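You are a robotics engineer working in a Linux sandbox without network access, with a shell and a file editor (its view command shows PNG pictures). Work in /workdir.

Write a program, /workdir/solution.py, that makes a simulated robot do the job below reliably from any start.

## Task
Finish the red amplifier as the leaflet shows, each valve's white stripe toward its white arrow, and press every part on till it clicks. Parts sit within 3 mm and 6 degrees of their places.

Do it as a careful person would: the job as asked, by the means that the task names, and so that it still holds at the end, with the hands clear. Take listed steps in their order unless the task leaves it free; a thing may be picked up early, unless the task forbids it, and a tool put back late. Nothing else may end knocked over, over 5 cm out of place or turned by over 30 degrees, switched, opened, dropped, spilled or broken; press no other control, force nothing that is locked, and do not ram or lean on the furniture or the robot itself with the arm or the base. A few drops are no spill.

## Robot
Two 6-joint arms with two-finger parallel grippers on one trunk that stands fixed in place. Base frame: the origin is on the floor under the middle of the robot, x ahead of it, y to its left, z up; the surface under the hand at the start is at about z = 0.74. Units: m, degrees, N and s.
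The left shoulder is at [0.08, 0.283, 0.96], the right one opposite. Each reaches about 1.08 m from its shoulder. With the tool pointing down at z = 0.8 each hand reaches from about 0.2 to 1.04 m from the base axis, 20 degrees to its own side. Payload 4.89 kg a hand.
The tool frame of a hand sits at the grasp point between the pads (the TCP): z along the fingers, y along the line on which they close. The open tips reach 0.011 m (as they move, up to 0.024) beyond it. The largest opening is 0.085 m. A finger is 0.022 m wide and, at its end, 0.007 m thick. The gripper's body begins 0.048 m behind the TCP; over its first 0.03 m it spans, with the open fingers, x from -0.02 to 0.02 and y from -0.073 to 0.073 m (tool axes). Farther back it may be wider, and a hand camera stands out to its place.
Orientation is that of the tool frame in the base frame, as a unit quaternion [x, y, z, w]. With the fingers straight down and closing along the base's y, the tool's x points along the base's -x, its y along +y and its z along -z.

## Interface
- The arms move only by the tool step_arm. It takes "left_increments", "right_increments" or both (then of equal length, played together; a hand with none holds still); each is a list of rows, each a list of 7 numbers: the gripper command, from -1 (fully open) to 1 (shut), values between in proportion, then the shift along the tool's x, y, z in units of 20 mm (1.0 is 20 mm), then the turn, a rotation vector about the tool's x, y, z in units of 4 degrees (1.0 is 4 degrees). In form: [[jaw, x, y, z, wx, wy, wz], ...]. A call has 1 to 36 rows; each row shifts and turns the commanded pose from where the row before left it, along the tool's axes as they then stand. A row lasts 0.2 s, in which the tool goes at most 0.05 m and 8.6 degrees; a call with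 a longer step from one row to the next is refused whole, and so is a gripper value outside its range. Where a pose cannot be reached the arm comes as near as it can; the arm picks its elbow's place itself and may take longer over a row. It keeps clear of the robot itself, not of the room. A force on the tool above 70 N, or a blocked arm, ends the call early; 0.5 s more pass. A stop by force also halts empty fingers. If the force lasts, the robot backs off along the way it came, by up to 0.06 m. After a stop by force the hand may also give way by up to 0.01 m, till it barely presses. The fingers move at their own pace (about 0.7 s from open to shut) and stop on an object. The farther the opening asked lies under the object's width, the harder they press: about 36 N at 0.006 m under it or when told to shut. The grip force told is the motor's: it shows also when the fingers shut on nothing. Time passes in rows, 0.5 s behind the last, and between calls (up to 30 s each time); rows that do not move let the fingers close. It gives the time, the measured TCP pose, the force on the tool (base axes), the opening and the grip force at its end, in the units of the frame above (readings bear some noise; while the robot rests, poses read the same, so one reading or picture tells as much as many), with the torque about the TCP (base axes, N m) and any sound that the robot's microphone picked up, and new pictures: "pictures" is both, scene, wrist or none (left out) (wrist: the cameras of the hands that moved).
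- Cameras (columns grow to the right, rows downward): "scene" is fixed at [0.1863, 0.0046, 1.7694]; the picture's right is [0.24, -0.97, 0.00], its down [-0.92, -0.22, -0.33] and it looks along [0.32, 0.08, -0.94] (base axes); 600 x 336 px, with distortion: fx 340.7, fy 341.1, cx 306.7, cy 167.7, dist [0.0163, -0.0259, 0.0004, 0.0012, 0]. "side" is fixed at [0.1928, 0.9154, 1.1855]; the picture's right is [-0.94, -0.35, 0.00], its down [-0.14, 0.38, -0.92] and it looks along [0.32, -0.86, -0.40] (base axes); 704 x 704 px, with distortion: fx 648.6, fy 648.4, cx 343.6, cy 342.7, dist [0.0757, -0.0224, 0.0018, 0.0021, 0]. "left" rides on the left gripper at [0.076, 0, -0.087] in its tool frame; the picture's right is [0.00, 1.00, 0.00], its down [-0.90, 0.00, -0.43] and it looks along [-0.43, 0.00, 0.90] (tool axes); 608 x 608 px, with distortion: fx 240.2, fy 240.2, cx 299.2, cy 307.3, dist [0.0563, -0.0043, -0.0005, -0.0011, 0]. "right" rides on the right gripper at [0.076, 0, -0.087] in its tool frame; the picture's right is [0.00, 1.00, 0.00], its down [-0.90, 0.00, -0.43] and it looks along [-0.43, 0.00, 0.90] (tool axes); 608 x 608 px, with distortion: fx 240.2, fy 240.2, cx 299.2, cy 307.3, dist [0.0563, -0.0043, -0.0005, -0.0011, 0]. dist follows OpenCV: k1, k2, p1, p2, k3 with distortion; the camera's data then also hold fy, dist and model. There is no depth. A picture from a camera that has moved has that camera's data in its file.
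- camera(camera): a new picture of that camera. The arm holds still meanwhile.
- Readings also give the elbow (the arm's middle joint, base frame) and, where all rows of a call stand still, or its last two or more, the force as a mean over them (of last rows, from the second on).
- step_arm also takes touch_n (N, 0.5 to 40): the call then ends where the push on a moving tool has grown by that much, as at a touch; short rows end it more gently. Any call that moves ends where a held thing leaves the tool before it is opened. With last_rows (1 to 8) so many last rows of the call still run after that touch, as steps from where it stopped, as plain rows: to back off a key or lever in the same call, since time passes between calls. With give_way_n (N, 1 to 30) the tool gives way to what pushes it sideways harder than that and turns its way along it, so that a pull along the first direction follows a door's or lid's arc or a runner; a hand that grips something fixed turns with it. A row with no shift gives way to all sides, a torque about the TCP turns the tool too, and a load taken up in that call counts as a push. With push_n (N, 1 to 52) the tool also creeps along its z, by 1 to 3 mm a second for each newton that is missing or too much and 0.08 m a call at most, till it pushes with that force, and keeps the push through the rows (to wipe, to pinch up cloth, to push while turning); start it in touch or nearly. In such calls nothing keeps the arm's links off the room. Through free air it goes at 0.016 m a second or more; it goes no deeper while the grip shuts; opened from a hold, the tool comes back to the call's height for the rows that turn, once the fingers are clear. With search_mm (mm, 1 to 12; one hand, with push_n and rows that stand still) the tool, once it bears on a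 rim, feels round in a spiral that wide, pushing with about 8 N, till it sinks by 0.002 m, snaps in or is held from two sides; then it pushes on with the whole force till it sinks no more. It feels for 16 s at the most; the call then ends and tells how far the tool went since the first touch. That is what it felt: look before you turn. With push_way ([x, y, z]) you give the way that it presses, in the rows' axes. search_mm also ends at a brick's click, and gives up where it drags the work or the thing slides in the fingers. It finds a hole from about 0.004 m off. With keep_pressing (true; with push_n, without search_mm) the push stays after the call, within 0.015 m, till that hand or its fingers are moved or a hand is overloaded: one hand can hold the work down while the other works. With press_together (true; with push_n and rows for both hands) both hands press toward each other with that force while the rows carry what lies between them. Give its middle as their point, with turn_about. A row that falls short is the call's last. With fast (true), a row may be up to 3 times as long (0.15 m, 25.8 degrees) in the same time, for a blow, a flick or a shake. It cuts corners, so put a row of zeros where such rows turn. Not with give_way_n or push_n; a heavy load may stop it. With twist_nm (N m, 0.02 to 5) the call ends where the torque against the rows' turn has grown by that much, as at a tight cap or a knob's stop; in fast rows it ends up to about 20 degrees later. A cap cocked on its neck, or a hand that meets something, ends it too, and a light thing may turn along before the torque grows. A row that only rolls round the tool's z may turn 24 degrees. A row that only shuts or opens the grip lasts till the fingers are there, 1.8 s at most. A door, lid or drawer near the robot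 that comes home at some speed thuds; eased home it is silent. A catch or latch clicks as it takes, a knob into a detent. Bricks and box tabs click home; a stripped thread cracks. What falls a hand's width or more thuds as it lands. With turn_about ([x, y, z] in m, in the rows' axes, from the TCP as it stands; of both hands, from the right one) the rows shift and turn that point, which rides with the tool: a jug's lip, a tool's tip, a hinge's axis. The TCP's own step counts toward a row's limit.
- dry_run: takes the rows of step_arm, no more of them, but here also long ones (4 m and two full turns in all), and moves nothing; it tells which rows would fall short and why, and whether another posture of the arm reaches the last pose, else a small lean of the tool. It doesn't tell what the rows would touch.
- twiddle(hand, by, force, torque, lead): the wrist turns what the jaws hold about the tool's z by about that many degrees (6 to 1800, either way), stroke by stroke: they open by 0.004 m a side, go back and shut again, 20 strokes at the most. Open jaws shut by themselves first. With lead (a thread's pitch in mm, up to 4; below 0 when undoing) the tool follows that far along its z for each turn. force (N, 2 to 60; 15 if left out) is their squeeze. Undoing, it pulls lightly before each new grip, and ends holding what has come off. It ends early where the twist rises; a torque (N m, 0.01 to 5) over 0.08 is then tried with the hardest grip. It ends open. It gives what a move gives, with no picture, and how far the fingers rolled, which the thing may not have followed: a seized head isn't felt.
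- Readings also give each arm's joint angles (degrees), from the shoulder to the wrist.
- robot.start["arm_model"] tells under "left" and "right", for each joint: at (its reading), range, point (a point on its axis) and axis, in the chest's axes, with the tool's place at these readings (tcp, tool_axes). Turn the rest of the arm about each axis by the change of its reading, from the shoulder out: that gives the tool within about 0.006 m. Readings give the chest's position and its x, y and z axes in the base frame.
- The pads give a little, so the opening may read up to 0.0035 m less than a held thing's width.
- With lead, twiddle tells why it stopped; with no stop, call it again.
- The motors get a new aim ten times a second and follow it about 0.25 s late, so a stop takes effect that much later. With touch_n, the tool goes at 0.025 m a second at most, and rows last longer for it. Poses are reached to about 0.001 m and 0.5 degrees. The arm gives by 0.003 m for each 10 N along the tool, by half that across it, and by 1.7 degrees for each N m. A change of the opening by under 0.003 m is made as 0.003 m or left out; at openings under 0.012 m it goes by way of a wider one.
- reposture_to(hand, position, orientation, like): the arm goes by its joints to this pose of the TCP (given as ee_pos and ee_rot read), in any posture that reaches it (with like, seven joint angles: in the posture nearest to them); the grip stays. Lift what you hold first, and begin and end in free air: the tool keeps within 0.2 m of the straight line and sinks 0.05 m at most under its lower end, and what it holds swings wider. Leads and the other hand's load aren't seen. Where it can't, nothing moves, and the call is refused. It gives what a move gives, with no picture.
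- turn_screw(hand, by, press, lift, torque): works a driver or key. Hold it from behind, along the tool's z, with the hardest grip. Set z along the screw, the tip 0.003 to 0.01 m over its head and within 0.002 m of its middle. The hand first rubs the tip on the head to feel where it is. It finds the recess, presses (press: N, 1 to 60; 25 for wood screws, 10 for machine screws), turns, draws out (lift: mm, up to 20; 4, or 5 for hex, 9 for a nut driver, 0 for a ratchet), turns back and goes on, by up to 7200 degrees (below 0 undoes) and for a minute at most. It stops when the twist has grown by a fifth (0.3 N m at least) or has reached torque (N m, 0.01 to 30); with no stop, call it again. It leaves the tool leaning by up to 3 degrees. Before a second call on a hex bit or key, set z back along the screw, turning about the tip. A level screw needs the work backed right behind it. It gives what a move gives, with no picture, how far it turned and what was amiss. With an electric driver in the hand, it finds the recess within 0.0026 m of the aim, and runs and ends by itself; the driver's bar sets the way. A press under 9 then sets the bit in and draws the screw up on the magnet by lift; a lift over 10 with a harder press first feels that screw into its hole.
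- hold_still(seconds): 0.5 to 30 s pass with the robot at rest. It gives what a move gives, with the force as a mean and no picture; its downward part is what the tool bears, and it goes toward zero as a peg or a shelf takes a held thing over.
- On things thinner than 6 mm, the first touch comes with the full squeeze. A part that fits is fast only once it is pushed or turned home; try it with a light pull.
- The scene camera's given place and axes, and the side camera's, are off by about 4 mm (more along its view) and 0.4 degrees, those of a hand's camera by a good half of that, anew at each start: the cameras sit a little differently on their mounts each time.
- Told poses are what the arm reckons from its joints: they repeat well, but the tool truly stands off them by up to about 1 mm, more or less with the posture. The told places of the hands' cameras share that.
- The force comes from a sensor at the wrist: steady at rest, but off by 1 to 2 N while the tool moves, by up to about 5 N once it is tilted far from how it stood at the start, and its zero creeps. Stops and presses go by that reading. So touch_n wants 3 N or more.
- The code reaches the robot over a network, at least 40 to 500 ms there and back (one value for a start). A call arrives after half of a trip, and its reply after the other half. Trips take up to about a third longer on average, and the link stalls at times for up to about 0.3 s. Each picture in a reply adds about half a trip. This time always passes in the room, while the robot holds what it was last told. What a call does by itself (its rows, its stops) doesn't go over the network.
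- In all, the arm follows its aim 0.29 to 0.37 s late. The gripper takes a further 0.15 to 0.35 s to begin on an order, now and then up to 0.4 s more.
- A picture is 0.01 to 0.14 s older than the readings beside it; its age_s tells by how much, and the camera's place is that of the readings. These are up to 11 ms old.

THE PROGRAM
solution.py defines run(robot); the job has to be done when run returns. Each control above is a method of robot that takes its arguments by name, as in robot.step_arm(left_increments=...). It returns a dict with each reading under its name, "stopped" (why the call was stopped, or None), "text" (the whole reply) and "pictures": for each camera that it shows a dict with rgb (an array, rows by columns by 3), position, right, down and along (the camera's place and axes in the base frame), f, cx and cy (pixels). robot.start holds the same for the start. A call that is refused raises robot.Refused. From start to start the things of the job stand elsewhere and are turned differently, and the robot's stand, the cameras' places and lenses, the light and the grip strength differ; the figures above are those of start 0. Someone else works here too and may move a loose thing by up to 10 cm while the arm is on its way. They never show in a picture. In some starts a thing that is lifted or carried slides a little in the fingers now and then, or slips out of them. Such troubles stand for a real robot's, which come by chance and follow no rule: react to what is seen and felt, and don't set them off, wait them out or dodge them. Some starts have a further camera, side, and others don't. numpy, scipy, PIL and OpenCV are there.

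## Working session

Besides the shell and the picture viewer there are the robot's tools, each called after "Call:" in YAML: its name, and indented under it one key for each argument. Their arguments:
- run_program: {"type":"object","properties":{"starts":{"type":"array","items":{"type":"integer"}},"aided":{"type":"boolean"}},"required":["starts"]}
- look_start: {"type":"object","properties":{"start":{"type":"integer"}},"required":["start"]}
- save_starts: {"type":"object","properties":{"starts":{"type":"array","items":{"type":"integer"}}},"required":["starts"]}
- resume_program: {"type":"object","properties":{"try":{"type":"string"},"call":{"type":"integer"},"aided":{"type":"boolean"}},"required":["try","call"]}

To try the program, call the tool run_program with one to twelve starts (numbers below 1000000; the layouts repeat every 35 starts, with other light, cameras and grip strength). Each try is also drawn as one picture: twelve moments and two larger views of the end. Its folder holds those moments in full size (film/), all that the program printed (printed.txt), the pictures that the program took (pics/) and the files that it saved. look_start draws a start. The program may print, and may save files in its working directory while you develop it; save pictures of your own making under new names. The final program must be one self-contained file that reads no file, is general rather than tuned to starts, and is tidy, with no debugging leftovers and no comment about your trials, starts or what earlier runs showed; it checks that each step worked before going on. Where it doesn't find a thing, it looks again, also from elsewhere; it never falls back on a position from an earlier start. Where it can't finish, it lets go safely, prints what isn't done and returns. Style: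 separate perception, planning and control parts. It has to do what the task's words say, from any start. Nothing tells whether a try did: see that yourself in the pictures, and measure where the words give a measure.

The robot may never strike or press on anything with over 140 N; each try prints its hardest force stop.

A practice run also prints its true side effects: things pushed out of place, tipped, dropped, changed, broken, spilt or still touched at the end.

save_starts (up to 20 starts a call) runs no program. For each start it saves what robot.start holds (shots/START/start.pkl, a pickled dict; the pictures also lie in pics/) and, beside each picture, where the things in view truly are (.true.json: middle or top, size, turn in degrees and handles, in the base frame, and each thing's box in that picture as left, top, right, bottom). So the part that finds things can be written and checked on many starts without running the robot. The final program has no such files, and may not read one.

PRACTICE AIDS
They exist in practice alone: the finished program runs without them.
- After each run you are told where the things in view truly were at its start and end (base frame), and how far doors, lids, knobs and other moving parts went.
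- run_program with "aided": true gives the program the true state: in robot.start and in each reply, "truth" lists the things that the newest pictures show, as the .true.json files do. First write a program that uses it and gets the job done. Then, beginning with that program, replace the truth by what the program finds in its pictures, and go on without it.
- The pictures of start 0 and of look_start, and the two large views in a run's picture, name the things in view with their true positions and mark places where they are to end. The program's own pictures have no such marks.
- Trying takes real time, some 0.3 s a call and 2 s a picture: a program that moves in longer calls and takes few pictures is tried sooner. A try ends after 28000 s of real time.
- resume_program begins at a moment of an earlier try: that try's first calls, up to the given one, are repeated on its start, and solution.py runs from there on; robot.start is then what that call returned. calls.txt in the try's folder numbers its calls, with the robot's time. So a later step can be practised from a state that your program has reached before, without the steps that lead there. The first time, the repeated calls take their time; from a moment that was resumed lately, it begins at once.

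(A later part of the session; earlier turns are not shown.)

View /tmp/m.png

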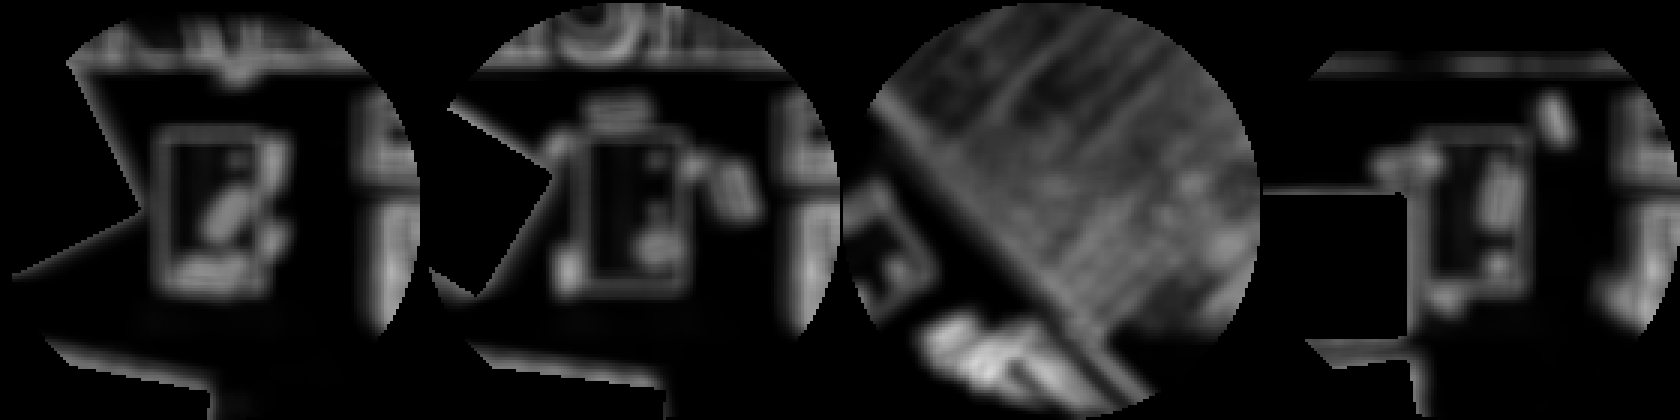

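```bash
cd /workdir; ls; ls dev dev/src; wc -l dev/src/*; cat dev/src/00_head.py dev/src/10_shapes.py
```

```text
dev
pics
runs
shots
solution.py
start0
summ.py
dev:
base0.py
base1.py
calib.pkl
cams.py
d1.py
ds.py
e1.py
e2.py
e3.py
e4.py
e5.py
e6.py
e7.py
fix.pkl
geo.py
lib.py
mont.py
src
t1.py
t2.py
t3.py
t4.py
t5.py
t6.py
t7.py
t8.py
t9.py

dev/src:
00_head.py
10_shapes.py
20_view.py
22_match.py
24_parts.py
   59 dev/src/00_head.py
  134 dev/src/10_shapes.py
  134 dev/src/20_view.py
  193 dev/src/22_match.py
   69 dev/src/24_parts.py
  589 total
"""Finish the valve amplifier: valves, shields, knobs and the jack adapter, in the leaflet's order.

The file has four parts: the shapes of the things, perception, planning and control.
Lengths are in metres and angles in degrees, all in the base frame unless said otherwise.
"""
from dataclasses import dataclass, field, replace
from functools import lru_cache
from itertools import product

import cv2
import numpy as np
from scipy.optimize import least_squares
from scipy.spatial.transform import Rotation

MM = 0.001
UP = np.array([0.0, 0.0, 1.0])
TABLE = 0.74
HANDS = ("left", "right")
SIDE = {"left": 1, "right": -1}


def unit(v):
    v = np.asarray(v, float)
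    return v / np.maximum(np.linalg.norm(v, axis=-1, keepdims=True), 1e-12)


def dot(a, b):
    return np.sum(a * b, axis=-1)


def turn(axis, angle):
    """Rotation matrices about axes by angles; both may be stacks."""
    return Rotation.from_rotvec(unit(axis) * np.radians(angle)[..., None]).as_matrix()


def frame(z, x):
    """Rotation matrices with the given z axis and an x axis as near to x as can be."""
    z, x = np.broadcast_arrays(unit(z), np.asarray(x, float))
    x = unit(x - z * dot(x, z)[..., None])
    return np.stack([x, np.cross(z, x), z], axis=-1)


def direction(bearing, lean=90.0):
    """Unit vectors that lean from straight up toward a bearing."""
    b, t = np.broadcast_arrays(np.radians(bearing), np.radians(lean))
    return np.stack([np.sin(t) * np.cos(b), np.sin(t) * np.sin(b), np.cos(t)], axis=-1)


def bearing_of(v):
    return np.degrees(np.arctan2(v[..., 1], v[..., 0]))


def angle_between(a, b):
    return np.degrees(np.arccos(np.clip(dot(unit(a), unit(b)), -1, 1)))


def wrap(angle):
    return (angle + 180) % 360 - 180


# ---------------------------------------------------------------------------------------------
# Shapes of the things. Their figures are given in mm, in each thing's own frame.
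# An edge sample is a row: point, tangent, weight, and the way it must face to be seen (or zero).
# ---------------------------------------------------------------------------------------------

def line(a, b, n, weight=1.0):
    a, b = np.array(a, float), np.array(b, float)
    return [[*(a + (b - a) * (i + 0.5) / n) * MM, *unit(b - a), weight, 0, 0, 0] for i in range(n)]


def polygon(corners, z, n, weight=1.0):
    return [s for a, b in zip(corners, [*corners[1:], corners[0]]) for s in line((*a, z), (*b, z), n, weight)]


def rectangle(x0, x1, y0, y1, z, n, weight=1.0):
    return polygon([(x0, y0), (x1, y0), (x1, y1), (x0, y1)], z, n, weight)


def arc(centre, radius, n, weight=1.0, span=(0, 360), facing=0):
    angles = span[0] + (np.arange(n) + 0.5) / n * (span[1] - span[0])
    return [[*(centre + radius * direction(a)) * MM, *direction(a + 90), weight, 0, 0, facing] for a in angles]


def spots(xs, ys, zs):
    return np.array(list(product(xs, ys, zs)), float) * MM


@dataclass(eq=False)
class Shape:
    """What a thing looks like and what room it takes. A round part's z runs from its foot to its head."""
    name: str
    marks: dict                                  # edge samples for each kind of mark: edge, dark or bright line
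    patches: list                                # (colour, weight, points that have this colour)
    boxes: list = field(default_factory=list)    # (x0, x1, y0, y1, z0, z1) of a fixture's solid blocks
    radius: float = 0.0
    length: float = 0.0

    def __post_init__(self):
        self.marks = {kind: np.array(samples, np.float32) for kind, samples in self.marks.items()}


DECK, RIM = 43, 55.5
SOCKET_X, SOCKET_Y, CONTROL_Y = (-64, 0, 64), 7, -51

AMPLIFIER = Shape(
    "amplifier",
    {"edge": rectangle(-105, 105, -90, 90, DECK, 20)
     + [s for x, y in product((-97, 97), (-82, 82)) for s in arc((x, y, 44.6), 2.5, 8)]
     + [s for x in SOCKET_X for s in polygon([(x, -10.3), (x - 4, -18.9), (x + 4, -18.9)], 43.3, 3)]
     + [s for x in SOCKET_X for s in arc((x, SOCKET_Y, RIM), 13.1, 16)]
     + [s for x in SOCKET_X[:2] for s in arc((x, CONTROL_Y, 45.8), 6.35, 6, span=(-30, 330))]
     + arc((64, CONTROL_Y, 45.7), 8.7, 16)},
    [("red", 1.0, spots((-92, -32, 32, 92), (-62, -25, 25), (DECK,))),
     ("red", -0.5, spots((-60, -20, 20, 60), (60, 72), (88,)))],
    [(-105, 105, -90, 90, 0, DECK), (-78, 78, 48, 88, 0, 88), (-77, 77, -6, 20, 0, RIM), (-72, 72, -58, -44, 0, 57)])


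def board(name, x, y, z, marks, boxes):
    around = np.vstack([spots((-x - 12, x + 12), (-70, 0, 70), (z,)), spots((-40, 0, 40), (-y - 12, y + 12), (z,))])
    return Shape(name, {"edge": rectangle(-x, x, -y, y, z, 16) + marks},
                 [("wood", 0.7, spots(np.linspace(8 - x, x - 8, 4), np.linspace(8 - y, y - 8, 5), (z,))),
                  ("wood", -0.7, around)], [(-x, x, -y, y, 0, z)] + boxes)


VALVE_BOARD = board("valve board", 70, 105, 14, [s for y in (-70, 0, 70) for s in arc((-35, y, 14), 7, 6)], [])
KNOB_BOARD = board("knob board", 60, 100, 10, rectangle(-20, 20, 50, 90, 42, 5), [(-20, 20, 50, 90, 0, 42)])
JACK_PLACE = np.array([0, 70, 39]) * MM

LEAFLET_LEAN = turn([1, 0, 0], 60)


def leaflet():
    """A card that leans back by 30 degrees. Its origin lies under its lowest middle picture."""
    edges = np.array(rectangle(-210, 210, 3, 305, 0, 16) + rectangle(96, 175.5, 14, 82, 0, 6))
    edges[:, :3], edges[:, 3:6] = edges[:, :3] @ LEAFLET_LEAN.T - [0, 0.02, 0], edges[:, 3:6] @ LEAFLET_LEAN.T
    pictures = spots((-150, -125, -15, 10, 120, 145), (28, 115, 203), (0,))
    paper = spots((-195, -70, 75, 195), (28, 115, 203), (0,))
    return Shape("leaflet", {"edge": edges},
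                 [("red", weight, p @ LEAFLET_LEAN.T - [0, 0.02, 0]) for weight, p in ((1, pictures), (-1, paper))],
                 [(-210, 210, z * 0.577 - 21, 175, 0, z + 19) for z in range(0, 265, 19)])


LEAFLET = leaflet()


# A round part is drawn as seen from its +x side.

def flanks(radius, z0, z1, n, weight=1.0, taper=0.0):
    return [s for side in (-1, 1) for s in line((0, side * radius, z0), (0, side * (radius - taper), z1), n, weight)]


def band(radius, z, n, weight=1.0):
    return arc((0, 0, z), radius, n, weight, (-75, 75))


def end_face(radius, z, n, weight=1.0):
    return band(radius, z, n, weight) + arc((0, 0, z), radius, n, weight, (90, 270), np.sign(z))


def valve(name, length):
    h = length / 2
    return Shape(name, {
        "edge": flanks(10.5, 8 - h, h - 8, 12) + flanks(10.3, h - 7, h, 4, 1.3, 7) + band(10.3, h - 7.5, 6, 0.7)
        + arc((0, 0, h - 7.5), 10.3, 6, 1, (90, 270), 1) + flanks(6.3, 19 - h, h - 16, 4)
        + flanks(5.8, 1 - h, 17 - h, 4),
        "bright": band(9.3, 18 - h, 6, 1.3) + band(9.3, h - 15, 6, 1.3)},
        [("dark", 0.2, spots((0,), (-3, 3), np.linspace(21 - h, h - 17, 4))),
         ("dark", 0.1, spots((0,), (-3, 3), (h - 5,))), ("wood", -0.2, spots((0,), (0,), np.linspace(18 - h, h - 5, 4)))],
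        radius=10.5 * MM, length=length * MM)


def shield(name, length):
    h = length / 2
    return Shape(name, {
        "edge": flanks(16, -h, h, 12) + end_face(16, h, 8) + end_face(16, -h, 8) + arc((0, 0, h), 5.5, 6, 0.7, facing=1),
        "dark": band(16, 12.5 - h, 6) + band(16, h - 6.2, 6, 0.7) + band(16, h - 9.3, 6, 0.7)},
        [("pale", 0.2, spots((15,), (-4, 4), np.linspace(4 - h, h - 4, 4)))], radius=16 * MM, length=length * MM)


def knob(name, radius, colour):
    return Shape(name, {"edge": flanks(radius, -9, 9, 6) + end_face(radius, 9, 12) + end_face(radius, -9, 10, 0.6)
                        + arc((0, 0, -9), 4, 8, 0.6, facing=-1)},
                 [(colour, 0.25, spots((-4, 4), (-6, 6), (7,)))], radius=radius * MM, length=18 * MM)


SHORT_VALVE, TALL_VALVE = valve("short valve", 49), valve("tall valve", 71)
SHORT_SHIELD, TALL_SHIELD = shield("short shield", 50), shield("tall shield", 72)
VOLUME_KNOB, TONE_KNOB = knob("volume knob", 17, "pale"), knob("tone knob", 12, "dark")
JACK = Shape("jack adapter", {"edge": flanks(6.3, 4, 27, 6) + end_face(6.3, 27, 10) + arc((0, 0, 27), 1.8, 6, 0.5, facing=1)},
             [("tinted", 0.2, spots((0,), (-3, 3), (8, 16)))], radius=6.3 * MM, length=54 * MM)
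VALVES, SHIELDS, KNOBS = (SHORT_VALVE, TALL_VALVE), (SHORT_SHIELD, TALL_SHIELD), (VOLUME_KNOB, TONE_KNOB)
KIT = [SHORT_VALVE, TALL_VALVE, TALL_VALVE, SHORT_SHIELD, TALL_SHIELD, TALL_SHIELD, VOLUME_KNOB, TONE_KNOB, JACK]
```

```bash
cd /workdir; cat dev/src/20_view.py dev/src/22_match.py dev/src/24_parts.py
```

```text
# ---------------------------------------------------------------------------------------------
# Perception
# ---------------------------------------------------------------------------------------------

CLEAR_ROWS = 338    # a hand camera sees past the open fingers down to this row


class View:
    """One undistorted, white-balanced picture with its camera's pose and its edge and colour maps."""

    def __init__(self, picture, mount=np.zeros(6), rows=CLEAR_ROWS):
        self.lens = np.array([[picture["f"], 0, picture["cx"]],
                              [0, picture.get("fy", picture["f"]), picture["cy"]], [0, 0, 1]])
        axes = np.array([picture["right"], picture["down"], picture["along"]], float).T
        self.told = np.array(picture["position"], float), Rotation.from_matrix(axes).as_matrix()
        self.set_mount(mount)
        rgb = np.ascontiguousarray(picture["rgb"])
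        dist = np.array(picture.get("dist", np.zeros(5)), float)
        maps = cv2.initUndistortRectifyMap(self.lens, dist, None, self.lens, (rgb.shape[1], rows), cv2.CV_32FC1)
        self.rgb = self.balance(cv2.remap(rgb.astype(np.float32), *maps, cv2.INTER_CUBIC).clip(0, 255))
        inside = cv2.remap(np.ones(rgb.shape[:2], np.float32), *maps, cv2.INTER_LINEAR) > 0.999
        self.valid = cv2.erode(np.float32(inside), np.ones((7, 7)), borderValue=0)
        self.layers = {}

    def set_mount(self, mount):
        """Correct the told pose by a shift (m) and a turn (rad) in the camera's own axes."""
        eye, axes = self.told
        self.eye = eye + axes @ mount[:3]
        self.axes = axes @ Rotation.from_rotvec(mount[3:]).as_matrix()
        self.matrix = self.lens @ self.axes.T

    @staticmethod
    def balance(rgb):
        """Scale the channels so that the commonest pale colour, the table's, is a middle grey."""
        small = cv2.resize(rgb, None, fx=0.25, fy=0.25, interpolation=cv2.INTER_AREA).reshape(-1, 3) + 1
        tint = np.log(small[:, ::2] / small[:, 1:2])
        pale = small[:, 1] > 50
        centre = np.zeros(2)
        for radius in (0.25, 0.15, 0.08, 0.05):
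            near = pale & (np.linalg.norm(tint - centre, axis=1) < radius)
            if near.sum() < 50:
                return rgb
            centre = np.median(tint[near], axis=0)
        gain = 150 / np.clip(np.percentile(small[near, 1], 70), 80, 220)
        return rgb * np.float32(gain * np.exp([-centre[0], 0, -centre[1]]))

    def project(self, points):
        """Pixels of points, as complex numbers: column + 1j * row."""
        q = (points - self.eye) @ self.matrix.T
        depth = np.maximum(q[..., 2], 1e-3)
        return (q[..., 0] + 1j * q[..., 1]) / depth

    def cast(self, pixels, height):
        """Where the rays through pixels meet the level plane at a height."""
        ray = np.stack([pixels.real, pixels.imag, np.ones(np.shape(pixels))], -1) @ np.linalg.inv(self.matrix).T
        return self.eye + ray * ((height - self.eye[2]) / np.minimum(ray[..., 2], -1e-3))[..., None]

    def read(self, layer, pixels):
        """A layer's values at pixels; zero outside the picture."""
        image = self.layer(layer)
        flat = np.ravel(pixels).astype(np.complex64)
        grid = np.resize(flat, (flat.size // 1024 + 1, 1024)).view(np.float32).reshape(-1, 1024, 2)
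        values = cv2.remap(image, grid, None, cv2.INTER_LINEAR)
        return values.reshape(-1, *image.shape[2:])[:flat.size].reshape(np.shape(pixels) + image.shape[2:])

    def layer(self, name):
        if name not in self.layers:
            kind, *arguments = name if isinstance(name, tuple) else (name,)
            image = getattr(self, "make_" + kind)(*arguments)
            self.layers[name] = np.float32(image * (self.valid[..., None] if image.ndim == 3 else self.valid))
        return self.layers[name]

    def make_seen(self):
        return self.valid

    def make_slope(self):
        """Gradient of lightness and of two tints, in units of the picture's grain: 3 x (dx, dy)."""
        r, g, b = np.log(self.rgb + 25).transpose(2, 0, 1)
        slopes = []
        for channel, blur, floor in (((r + 2 * g + b) / 4, 0.7, 0.012), (r - g, 1.1, 0.012), (g - b, 1.1, 0.012)):
            smooth = cv2.GaussianBlur(channel, (0, 0), blur)
            dx, dy = cv2.Scharr(smooth, -1, 1, 0) / 32, cv2.Scharr(smooth, -1, 0, 1) / 32
            grain = np.median(np.hypot(dx, dy)[self.valid > 0])
            slopes += [d / np.hypot(floor, 2.5 * grain) for d in (dx, dy)]
        return np.dstack(slopes)

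    def make_edge(self):
        """Thinned edges as vectors of doubled angle, of length 0 (faint) to 1 (plain)."""
        slope = self.layer("slope")
        doubled = ((slope[..., 0::2] + 1j * slope[..., 1::2]) ** 2).sum(-1)
        size = np.abs(doubled) + 1e-6
        across = np.sqrt(doubled / size)
        columns, rows = np.meshgrid(*(np.arange(n, dtype=np.float32) for n in size.shape[::-1]))
        beside = [cv2.remap(size, columns + k * across.real, rows + k * across.imag, cv2.INTER_LINEAR)
                  for k in (-1.5, 1.5)]
        crest = np.clip(2 * (size - np.maximum(*beside)) / size + 0.5, 0, 1)
        sharp = np.maximum(size - np.minimum(*beside), 0)
        edge = doubled / size * crest * sharp / (sharp + 1)
        return np.dstack([edge.real, edge.imag])

    def make_dark(self, sign=1):
        """Thin dark lines, in the same form as the edges."""
        dx, dy = sign * self.layer("slope")[..., :2].transpose(2, 0, 1)
        xx, yy, xy = (cv2.Scharr(d, -1, *order) / 32 for d, order in ((dx, (1, 0)), (dy, (0, 1)), (dx, (0, 1))))
        doubled = xx - yy + 2j * xy
        depth = np.maximum(np.minimum(np.abs(doubled), xx + yy) - 0.5 * np.hypot(dx, dy), 0) ** 2
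        lines = doubled / (np.abs(doubled) + 1e-6) * depth / (depth + 0.5)
        return np.dstack([lines.real, lines.imag])

    def make_bright(self):
        return self.make_dark(-1)

    def make_blurred(self, kind, blur):
        marks = cv2.GaussianBlur(self.layer(kind), (0, 0), blur) * np.hypot(1, 1.5 * blur)
        return marks / np.maximum(np.linalg.norm(marks, axis=-1, keepdims=True), 1)

    def make_busy(self):
        return cv2.GaussianBlur(np.linalg.norm(self.layer(("blurred", "edge", 1.0)), axis=-1) ** 2, (0, 0), 2)

    def make_colour(self, name):
        """How well each pixel has the colour of that name, from 0 to 1."""
        r, g, b = np.log(cv2.GaussianBlur(self.rgb, (0, 0), 0.8) + 10).transpose(2, 0, 1)

        def above(value, low, high):
            return np.clip((value - low) / (high - low), 0, 1)

        tinted = above(np.hypot(r - g, g - b), 0.1, 0.22)
        return {"red": lambda: above(r - g, 0.1, 0.3) * above(r - g - 2 * np.abs(g - b), 0, 0.15),
                "wood": lambda: above(g - b, 0.1, 0.22) * above(r - g, 0, 0.04) * above(g - b - r + g, -0.1, 0),
                "tinted": lambda: tinted,
                "pale": lambda: (1 - tinted) * above(g, 4.2, 4.6),
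                "dark": lambda: above(-np.maximum(r, g), -4.9, -4.3)}[name]()


@dataclass(eq=False)
class Thing:
    """A shape at a place. For a round part only the z axis of the rotation counts."""
    shape: Shape
    centre: np.ndarray
    rotation: np.ndarray
    score: float = 0.0

    @property
    def axis(self):
        return self.rotation[:, 2]

    def at(self, points):
        return self.centre + np.asarray(points) @ self.rotation.T

    def local(self, points):
        return (points - self.centre) @ self.rotation

    def distance(self, points):
        """Signed distance of points from the thing's solid body."""
        p = self.local(points)
        if self.shape.radius:
            return box_distance(np.stack([np.hypot(p[..., 0], p[..., 1]) - self.shape.radius,
                                          np.abs(p[..., 2]) - self.shape.length / 2], -1))
        boxes = np.reshape(self.shape.boxes, (-1, 3, 2)) * MM
        return np.min([box_distance(np.maximum(box[:, 0] - p, p - box[:, 1])) for box in boxes], axis=0)


def box_distance(excess):
    return np.linalg.norm(np.maximum(excess, 0), axis=-1) + np.minimum(excess.max(-1), 0)


def clearance(points, things):
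    return np.min([np.full(np.shape(points)[:-1], 1.0)] + [thing.distance(points) for thing in things], axis=0)


BLURS = np.array([0.6, 1.0, 1.6, 2.5, 4.0, 6.0])


def match(shape, views, centres, rotations, slack, stride=1):
    """How well the views bear out each of a stack of poses, with marks allowed to be `slack` off."""
    total, sight = np.zeros(len(centres)), np.zeros(len(centres))
    for view in views:
        index = np.flatnonzero(view.read("seen", view.project(centres)) + (not shape.radius))
        for chunk in np.array_split(index, len(index) // 4000 + 1) if len(index) else []:
            score, trust = match_view(shape, view, centres[chunk], rotations[chunk], slack, stride)
            total[chunk] += trust * score
            sight[chunk] += trust
    return total / (sight + 0.3)


def match_view(shape, view, centres, rotations, slack, stride):
    """Scores of poses in one view, and the trust that this view deserves for each."""
    offset = view.eye - centres
    distance = np.linalg.norm(offset, axis=1)
    axes = frame(rotations[:, :, 2], offset + 1e-6) if shape.radius else rotations
    matrix, origin = np.float32(view.matrix @ axes), np.float32(-offset @ view.matrix.T)
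    eye = np.float32(np.einsum("ni,nij->nj", offset, axes))
    blur = BLURS[np.argmin(np.abs(np.log(BLURS * np.median(distance) / (slack * view.lens[0, 0]))))]

    def pixels_of(points):
        x, y, z = (matrix[:, k] @ np.float32(points.T) + origin[:, k, None] for k in range(3))
        return (x + 1j * y) / np.maximum(z, 1e-3)

    agreed = seen = whole = 0
    for kind, samples in shape.marks.items():
        points, tangents, weights, facing = np.split(samples[stride // 2::stride], [3, 6, 7], axis=1)
        pixels = pixels_of(points)
        x, y, z = (matrix[:, k] @ tangents.T for k in range(3))
        along = (x + 1j * y - pixels * z) ** 2
        marks = view.read(("blurred", kind, blur), pixels)
        foreshortening = np.sqrt(np.maximum(1 - (np.float32(unit(eye)) @ tangents.T) ** 2, 0))
        shown = weights.T * foreshortening * (eye @ facing.T >= dot(points, facing))
        agreed -= dot(shown, (marks[..., 0] * along.real + marks[..., 1] * along.imag) / (np.abs(along) + 1e-9))
        seen += dot(shown, view.read("seen", pixels))
        whole += shown.sum(1)
    score, seen = agreed / whole, seen / whole
    for colour, weight, patch in shape.patches:
        score += weight * view.read(("colour", colour), pixels_of(patch)).mean(1)
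    return score / np.maximum(seen, 0.1), seen ** 2 / distance


def refine(things, views, spread, sway, rounds=12, slack=None, free=False):
    """Improve poses of one shape by a narrowing random search.

    They shift by about `spread` and turn by about `sway`: on the level, or if `free` in every way.
    """
    shape, count, tries = things[0].shape, len(things), 60 if free else 30
    centres, rotations = np.array([t.centre for t in things]), np.array([t.rotation for t in things])
    random = np.random.default_rng(0)
    for scale in np.geomspace(1, 0.12, rounds):
        shift, twist = random.normal(size=(2, count, tries, 3)) * scale
        shift[:, 0] = twist[:, 0] = 0
        if not free:
            shift[..., 2] = twist[..., :2] = 0
        tried = centres[:, None] + shift * spread
        turned = Rotation.from_rotvec(twist.reshape(-1, 3) * sway, degrees=True).as_matrix()
        turned = turned.reshape(count, tries, 3, 3) @ rotations[:, None]
        scores = match(shape, views, tried.reshape(-1, 3), turned.reshape(-1, 3, 3),
                       max(spread * scale * 0.8, slack or 0.5 * MM)).reshape(count, tries)
        best = np.arange(count), scores.argmax(1)
        centres, rotations = tried[best], turned[best]
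    return [Thing(shape, c, r, s) for c, r, s in zip(centres, rotations, scores[best])]


def best_apart(scores, centres, count, gap):
    """Indices of the best few poses that lie at least `gap` from each other."""
    scores, chosen = np.array(scores, float), []
    while len(chosen) < count and np.isfinite(scores).any():
        chosen.append(int(scores.argmax()))
        scores[np.linalg.norm(centres - centres[chosen[-1]], axis=-1) < gap] = -np.inf
    return chosen


def level_grid(step, height, middle=(0.6, 0.0), half=(0.45, 0.75)):
    xs, ys = (np.arange(m - h, m + h, step) for m, h in zip(middle, half))
    return np.stack([*np.meshgrid(xs, ys, indexing="ij"), np.full((len(xs), len(ys)), height)], -1)


def top_map(views, layer, grid):
    """A layer's mean over the views, as it lies on a level grid."""
    pixels = [view.project(grid) for view in views]
    seen = sum(view.read("seen", p) for view, p in zip(views, pixels))
    return sum(view.read(layer, p) for view, p in zip(views, pixels)) / np.maximum(seen, 0.5)


def find_fixture(shape, views, colour, height, size, known=()):
    """The best pose of an upright thing, sought around the free squares that have most of its colour."""
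    step = 0.012
    grid = level_grid(step, TABLE)
    share = top_map(views, ("colour", colour), grid + height * UP) * (clearance(grid, known) > 0.02)
    share *= 1 - top_map(views, ("colour", "dark"), grid + height * UP) * (colour == "wood")
    share, grid = cv2.blur(share, (round(size / step) | 1,) * 2).ravel(), grid.reshape(-1, 3)
    peaks = grid[best_apart(share, grid, 6 if known else 2, size)]
    places = grid[np.linalg.norm(grid[:, None] - peaks, axis=-1).min(1) < 0.045]
    yaws = turn(UP, np.arange(0, 360, 10.0))
    centres, rotations = np.repeat(places, len(yaws), 0), np.tile(yaws, (len(places), 1, 1))

    def remoteness(points):    # the kit stands around the amplifier
        return np.maximum(np.linalg.norm(points - known[0].centre, axis=-1) - 0.36, 0) * 3 if known else 0

    scores = match(shape, views, centres, rotations, 8 * MM, 3) - remoteness(centres)
    seeds = best_apart(scores, np.hstack([centres, 0.1 * rotations[:, :, 0]]), 10, 0.03)
    found = refine([Thing(shape, centres[i], rotations[i]) for i in seeds], views, 7 * MM, 4, slack=2 * MM)
    return max(found, key=lambda thing: thing.score - remoteness(thing.centre))


def snap_to_edges(view, points, tangents, reach):
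    """For edge samples: the nearest like edge within `reach` pixels, the normal and the edge's strength."""
    pixels = view.project(points)
    normal = 1j * (view.project(points + 1e-4 * tangents) - pixels)
    normal /= np.abs(normal) + 1e-12
    steps = np.arange(-reach - 0.5, reach + 0.6, 0.5)
    slope = view.read("slope", pixels[:, None] + steps * normal[:, None])
    along = (slope[..., 0::2] + 1j * slope[..., 1::2]) / normal[:, None, None]
    size = np.sqrt(np.maximum(np.sum(along.real ** 2 - along.imag ** 2, -1), 0))
    before, middle, after = size[:, :-2], size[:, 1:-1], size[:, 2:]
    strength = middle / (middle + 2) * (middle > before) * (middle >= after)
    pick = np.arange(len(points)), np.argmax(strength * np.exp(-0.5 * (steps[1:-1] / reach) ** 2), 1)
    vertex = 0.25 * (before - after)[pick] / np.minimum((before - 2 * middle + after)[pick], -1e-6)
    return pixels + (steps[1:-1][pick[1]] + vertex.clip(-0.5, 0.5)) * normal, normal, strength[pick]


def fit_amplifier(amplifier, views, calibrate=False):
    """Fit the amplifier's pose to its edges; if asked, also the camera's seat on its mount."""
    points, tangents = np.split(AMPLIFIER.marks["edge"][:, :6], 2, axis=1)
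    scale = np.array([MM, MM, 2 * MM] + [np.radians(0.1)] * 3)

    def posed(x):
        if calibrate:
            for view in views:
                view.set_mount(x[3:] * scale)
        return Thing(AMPLIFIER, amplifier.centre + [x[0] * MM, x[1] * MM, 0], turn(UP, x[2]) @ amplifier.rotation)

    x = np.zeros(9 if calibrate else 3)
    guesses = [refine([amplifier], [view] if calibrate else views, 4 * MM, 1)[0] for view in views[:None if calibrate else 1]]
    for reach in (3, 2.5, 2, 1.5, 1.5):
        snaps = [snap_to_edges(view, guess.at(points), tangents @ guess.rotation.T, reach)
                 for view, guess in zip(views, guesses * len(views))]

        def misfit(x):
            placed = posed(x).at(points)
            gaps = np.concatenate([((view.project(placed) - found) / normal).real * strength
                                   for view, (found, normal, strength) in zip(views, snaps)])
            return np.append(gaps / (1 + (gaps / (0.25 * reach)) ** 2) ** 0.35, 0.2 * x[3:])

        x = least_squares(misfit, x, max_nfev=20).x
        guesses = [posed(x)]
    thing = posed(x)
    thing.score = match(AMPLIFIER, views, thing.centre[None], thing.rotation[None], 0.7 * MM)[0]
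    return thing, x[3:] * scale[:len(x) - 3]


def resting_height(shape, centres, axes, boards):
    """How high the centres of round parts lie when they are lowered onto the table and the boards."""
    h, r = shape.length / 2, shape.radius
    skin = [[*(r * direction(a))[:2], z] for a in (0, 45, -45, 90, -90, 180) for z in np.linspace(-h, h, 5)]
    offsets = np.array(skin) @ frame(axes, -UP + [1e-3, 2e-3, 0]).transpose(0, 2, 1)
    floor = np.full(offsets.shape[:2], TABLE)
    for thing in boards:
        _, x, _, y, _, top = np.array(thing.shape.boxes[0]) * MM
        p = np.abs(thing.local(centres[:, None] + offsets))
        floor[(p[..., 0] < x) & (p[..., 1] < y)] = TABLE + top
    return np.max(floor - offsets[..., 2], axis=1)


def part_candidates(shape, views, places, boards):
    """Likely poses of a round part whose middle lies over one of the places."""
    bearings = np.arange(0, 180, 12.0 if shape.length > 0.03 else 22.5)
    stances = [direction(bearings), UP[None]]
    if shape in KNOBS:
        stances.append(direction(np.arange(0, 360, 45.0), 28))
    found = []
    for axes in stances:
        centres, rotations = np.repeat(places, len(axes), 0), np.tile(frame(axes, [0.6, 0.7, 0.3]), (len(places), 1, 1))
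        centres[:, 2] = resting_height(shape, centres, rotations[:, :, 2], boards)
        if shape in VALVES and len(axes) == 1:    # on a board it stands in a hole
            centres[:, 2] -= 7 * MM * (centres[:, 2] > TABLE + shape.length / 2 + MM)
        scores = match(shape, views, centres, rotations, 2.5 * MM, 3 if len(axes) > 1 else 1)
        seeds = best_apart(scores, np.hstack([centres, 0.03 * rotations[:, :, 2]]), 12 if len(axes) > 8 else 5, 0.014)
        seeds = [Thing(shape, centres[i], rotations[i]) for i in seeds]
        if len(axes) == len(bearings) and axes is stances[0]:
            seeds += [flipped(seed) for seed in seeds]
        found += refine(seeds, views, 2.5 * MM, 5, rounds=6, slack=1.2 * MM)
    found.sort(key=lambda part: -part.score)
    return polish(found[:10], views)


def flipped(part):
    return replace(part, rotation=part.rotation * [1, -1, -1])


def polish(parts, views):
    return refine(parts, views, 2 * MM, 5 if parts[0].shape.length > 0.03 else 9, slack=0.7 * MM, free=True)


def overlap(a, b):
    """Whether two round parts would have to share room."""
    core = a.at(np.linspace(-1, 1, 7)[:, None] * UP * max(a.shape.length / 2 - a.shape.radius * 0.7, 0))
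    return b.distance(core).min() < 0.5 * a.shape.radius


def choose_parts(candidates, wanted):
    """The best set of candidates, at most one for each wanted shape, of which no two overlap."""
    candidates = sorted(candidates, key=lambda part: -part.score)
    clash = [[a is b or overlap(a, b) or overlap(b, a) for b in candidates] for a in candidates]
    beams = [(0.0, ())]
    for shape in wanted:
        beams += [(total + part.score * (part.shape.length + 0.2), chosen + (i,)) for total, chosen in beams
                  for i, part in enumerate(candidates) if part.shape is shape and not any(clash[i][j] for j in chosen)]
        beams = sorted({(round(total, 9), tuple(sorted(chosen))) for total, chosen in beams}, reverse=True)[:300]
    return [candidates[i] for i in beams[0][1]]


def busy_places(views, middle, half, solid):
    """Places near `middle` where the views show edges and no solid thing stands."""
    grid = level_grid(4 * MM, TABLE + 0.02, middle[:2], (half, half))
    busy = cv2.blur(np.maximum(top_map(views, "busy", grid), top_map(views, "busy", grid + 0.02 * UP)), (7, 7))
    busy *= (clearance(grid, solid) > 6 * MM) & (np.linalg.norm((grid - middle)[..., :2], axis=-1) < half)
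    return grid, busy
```

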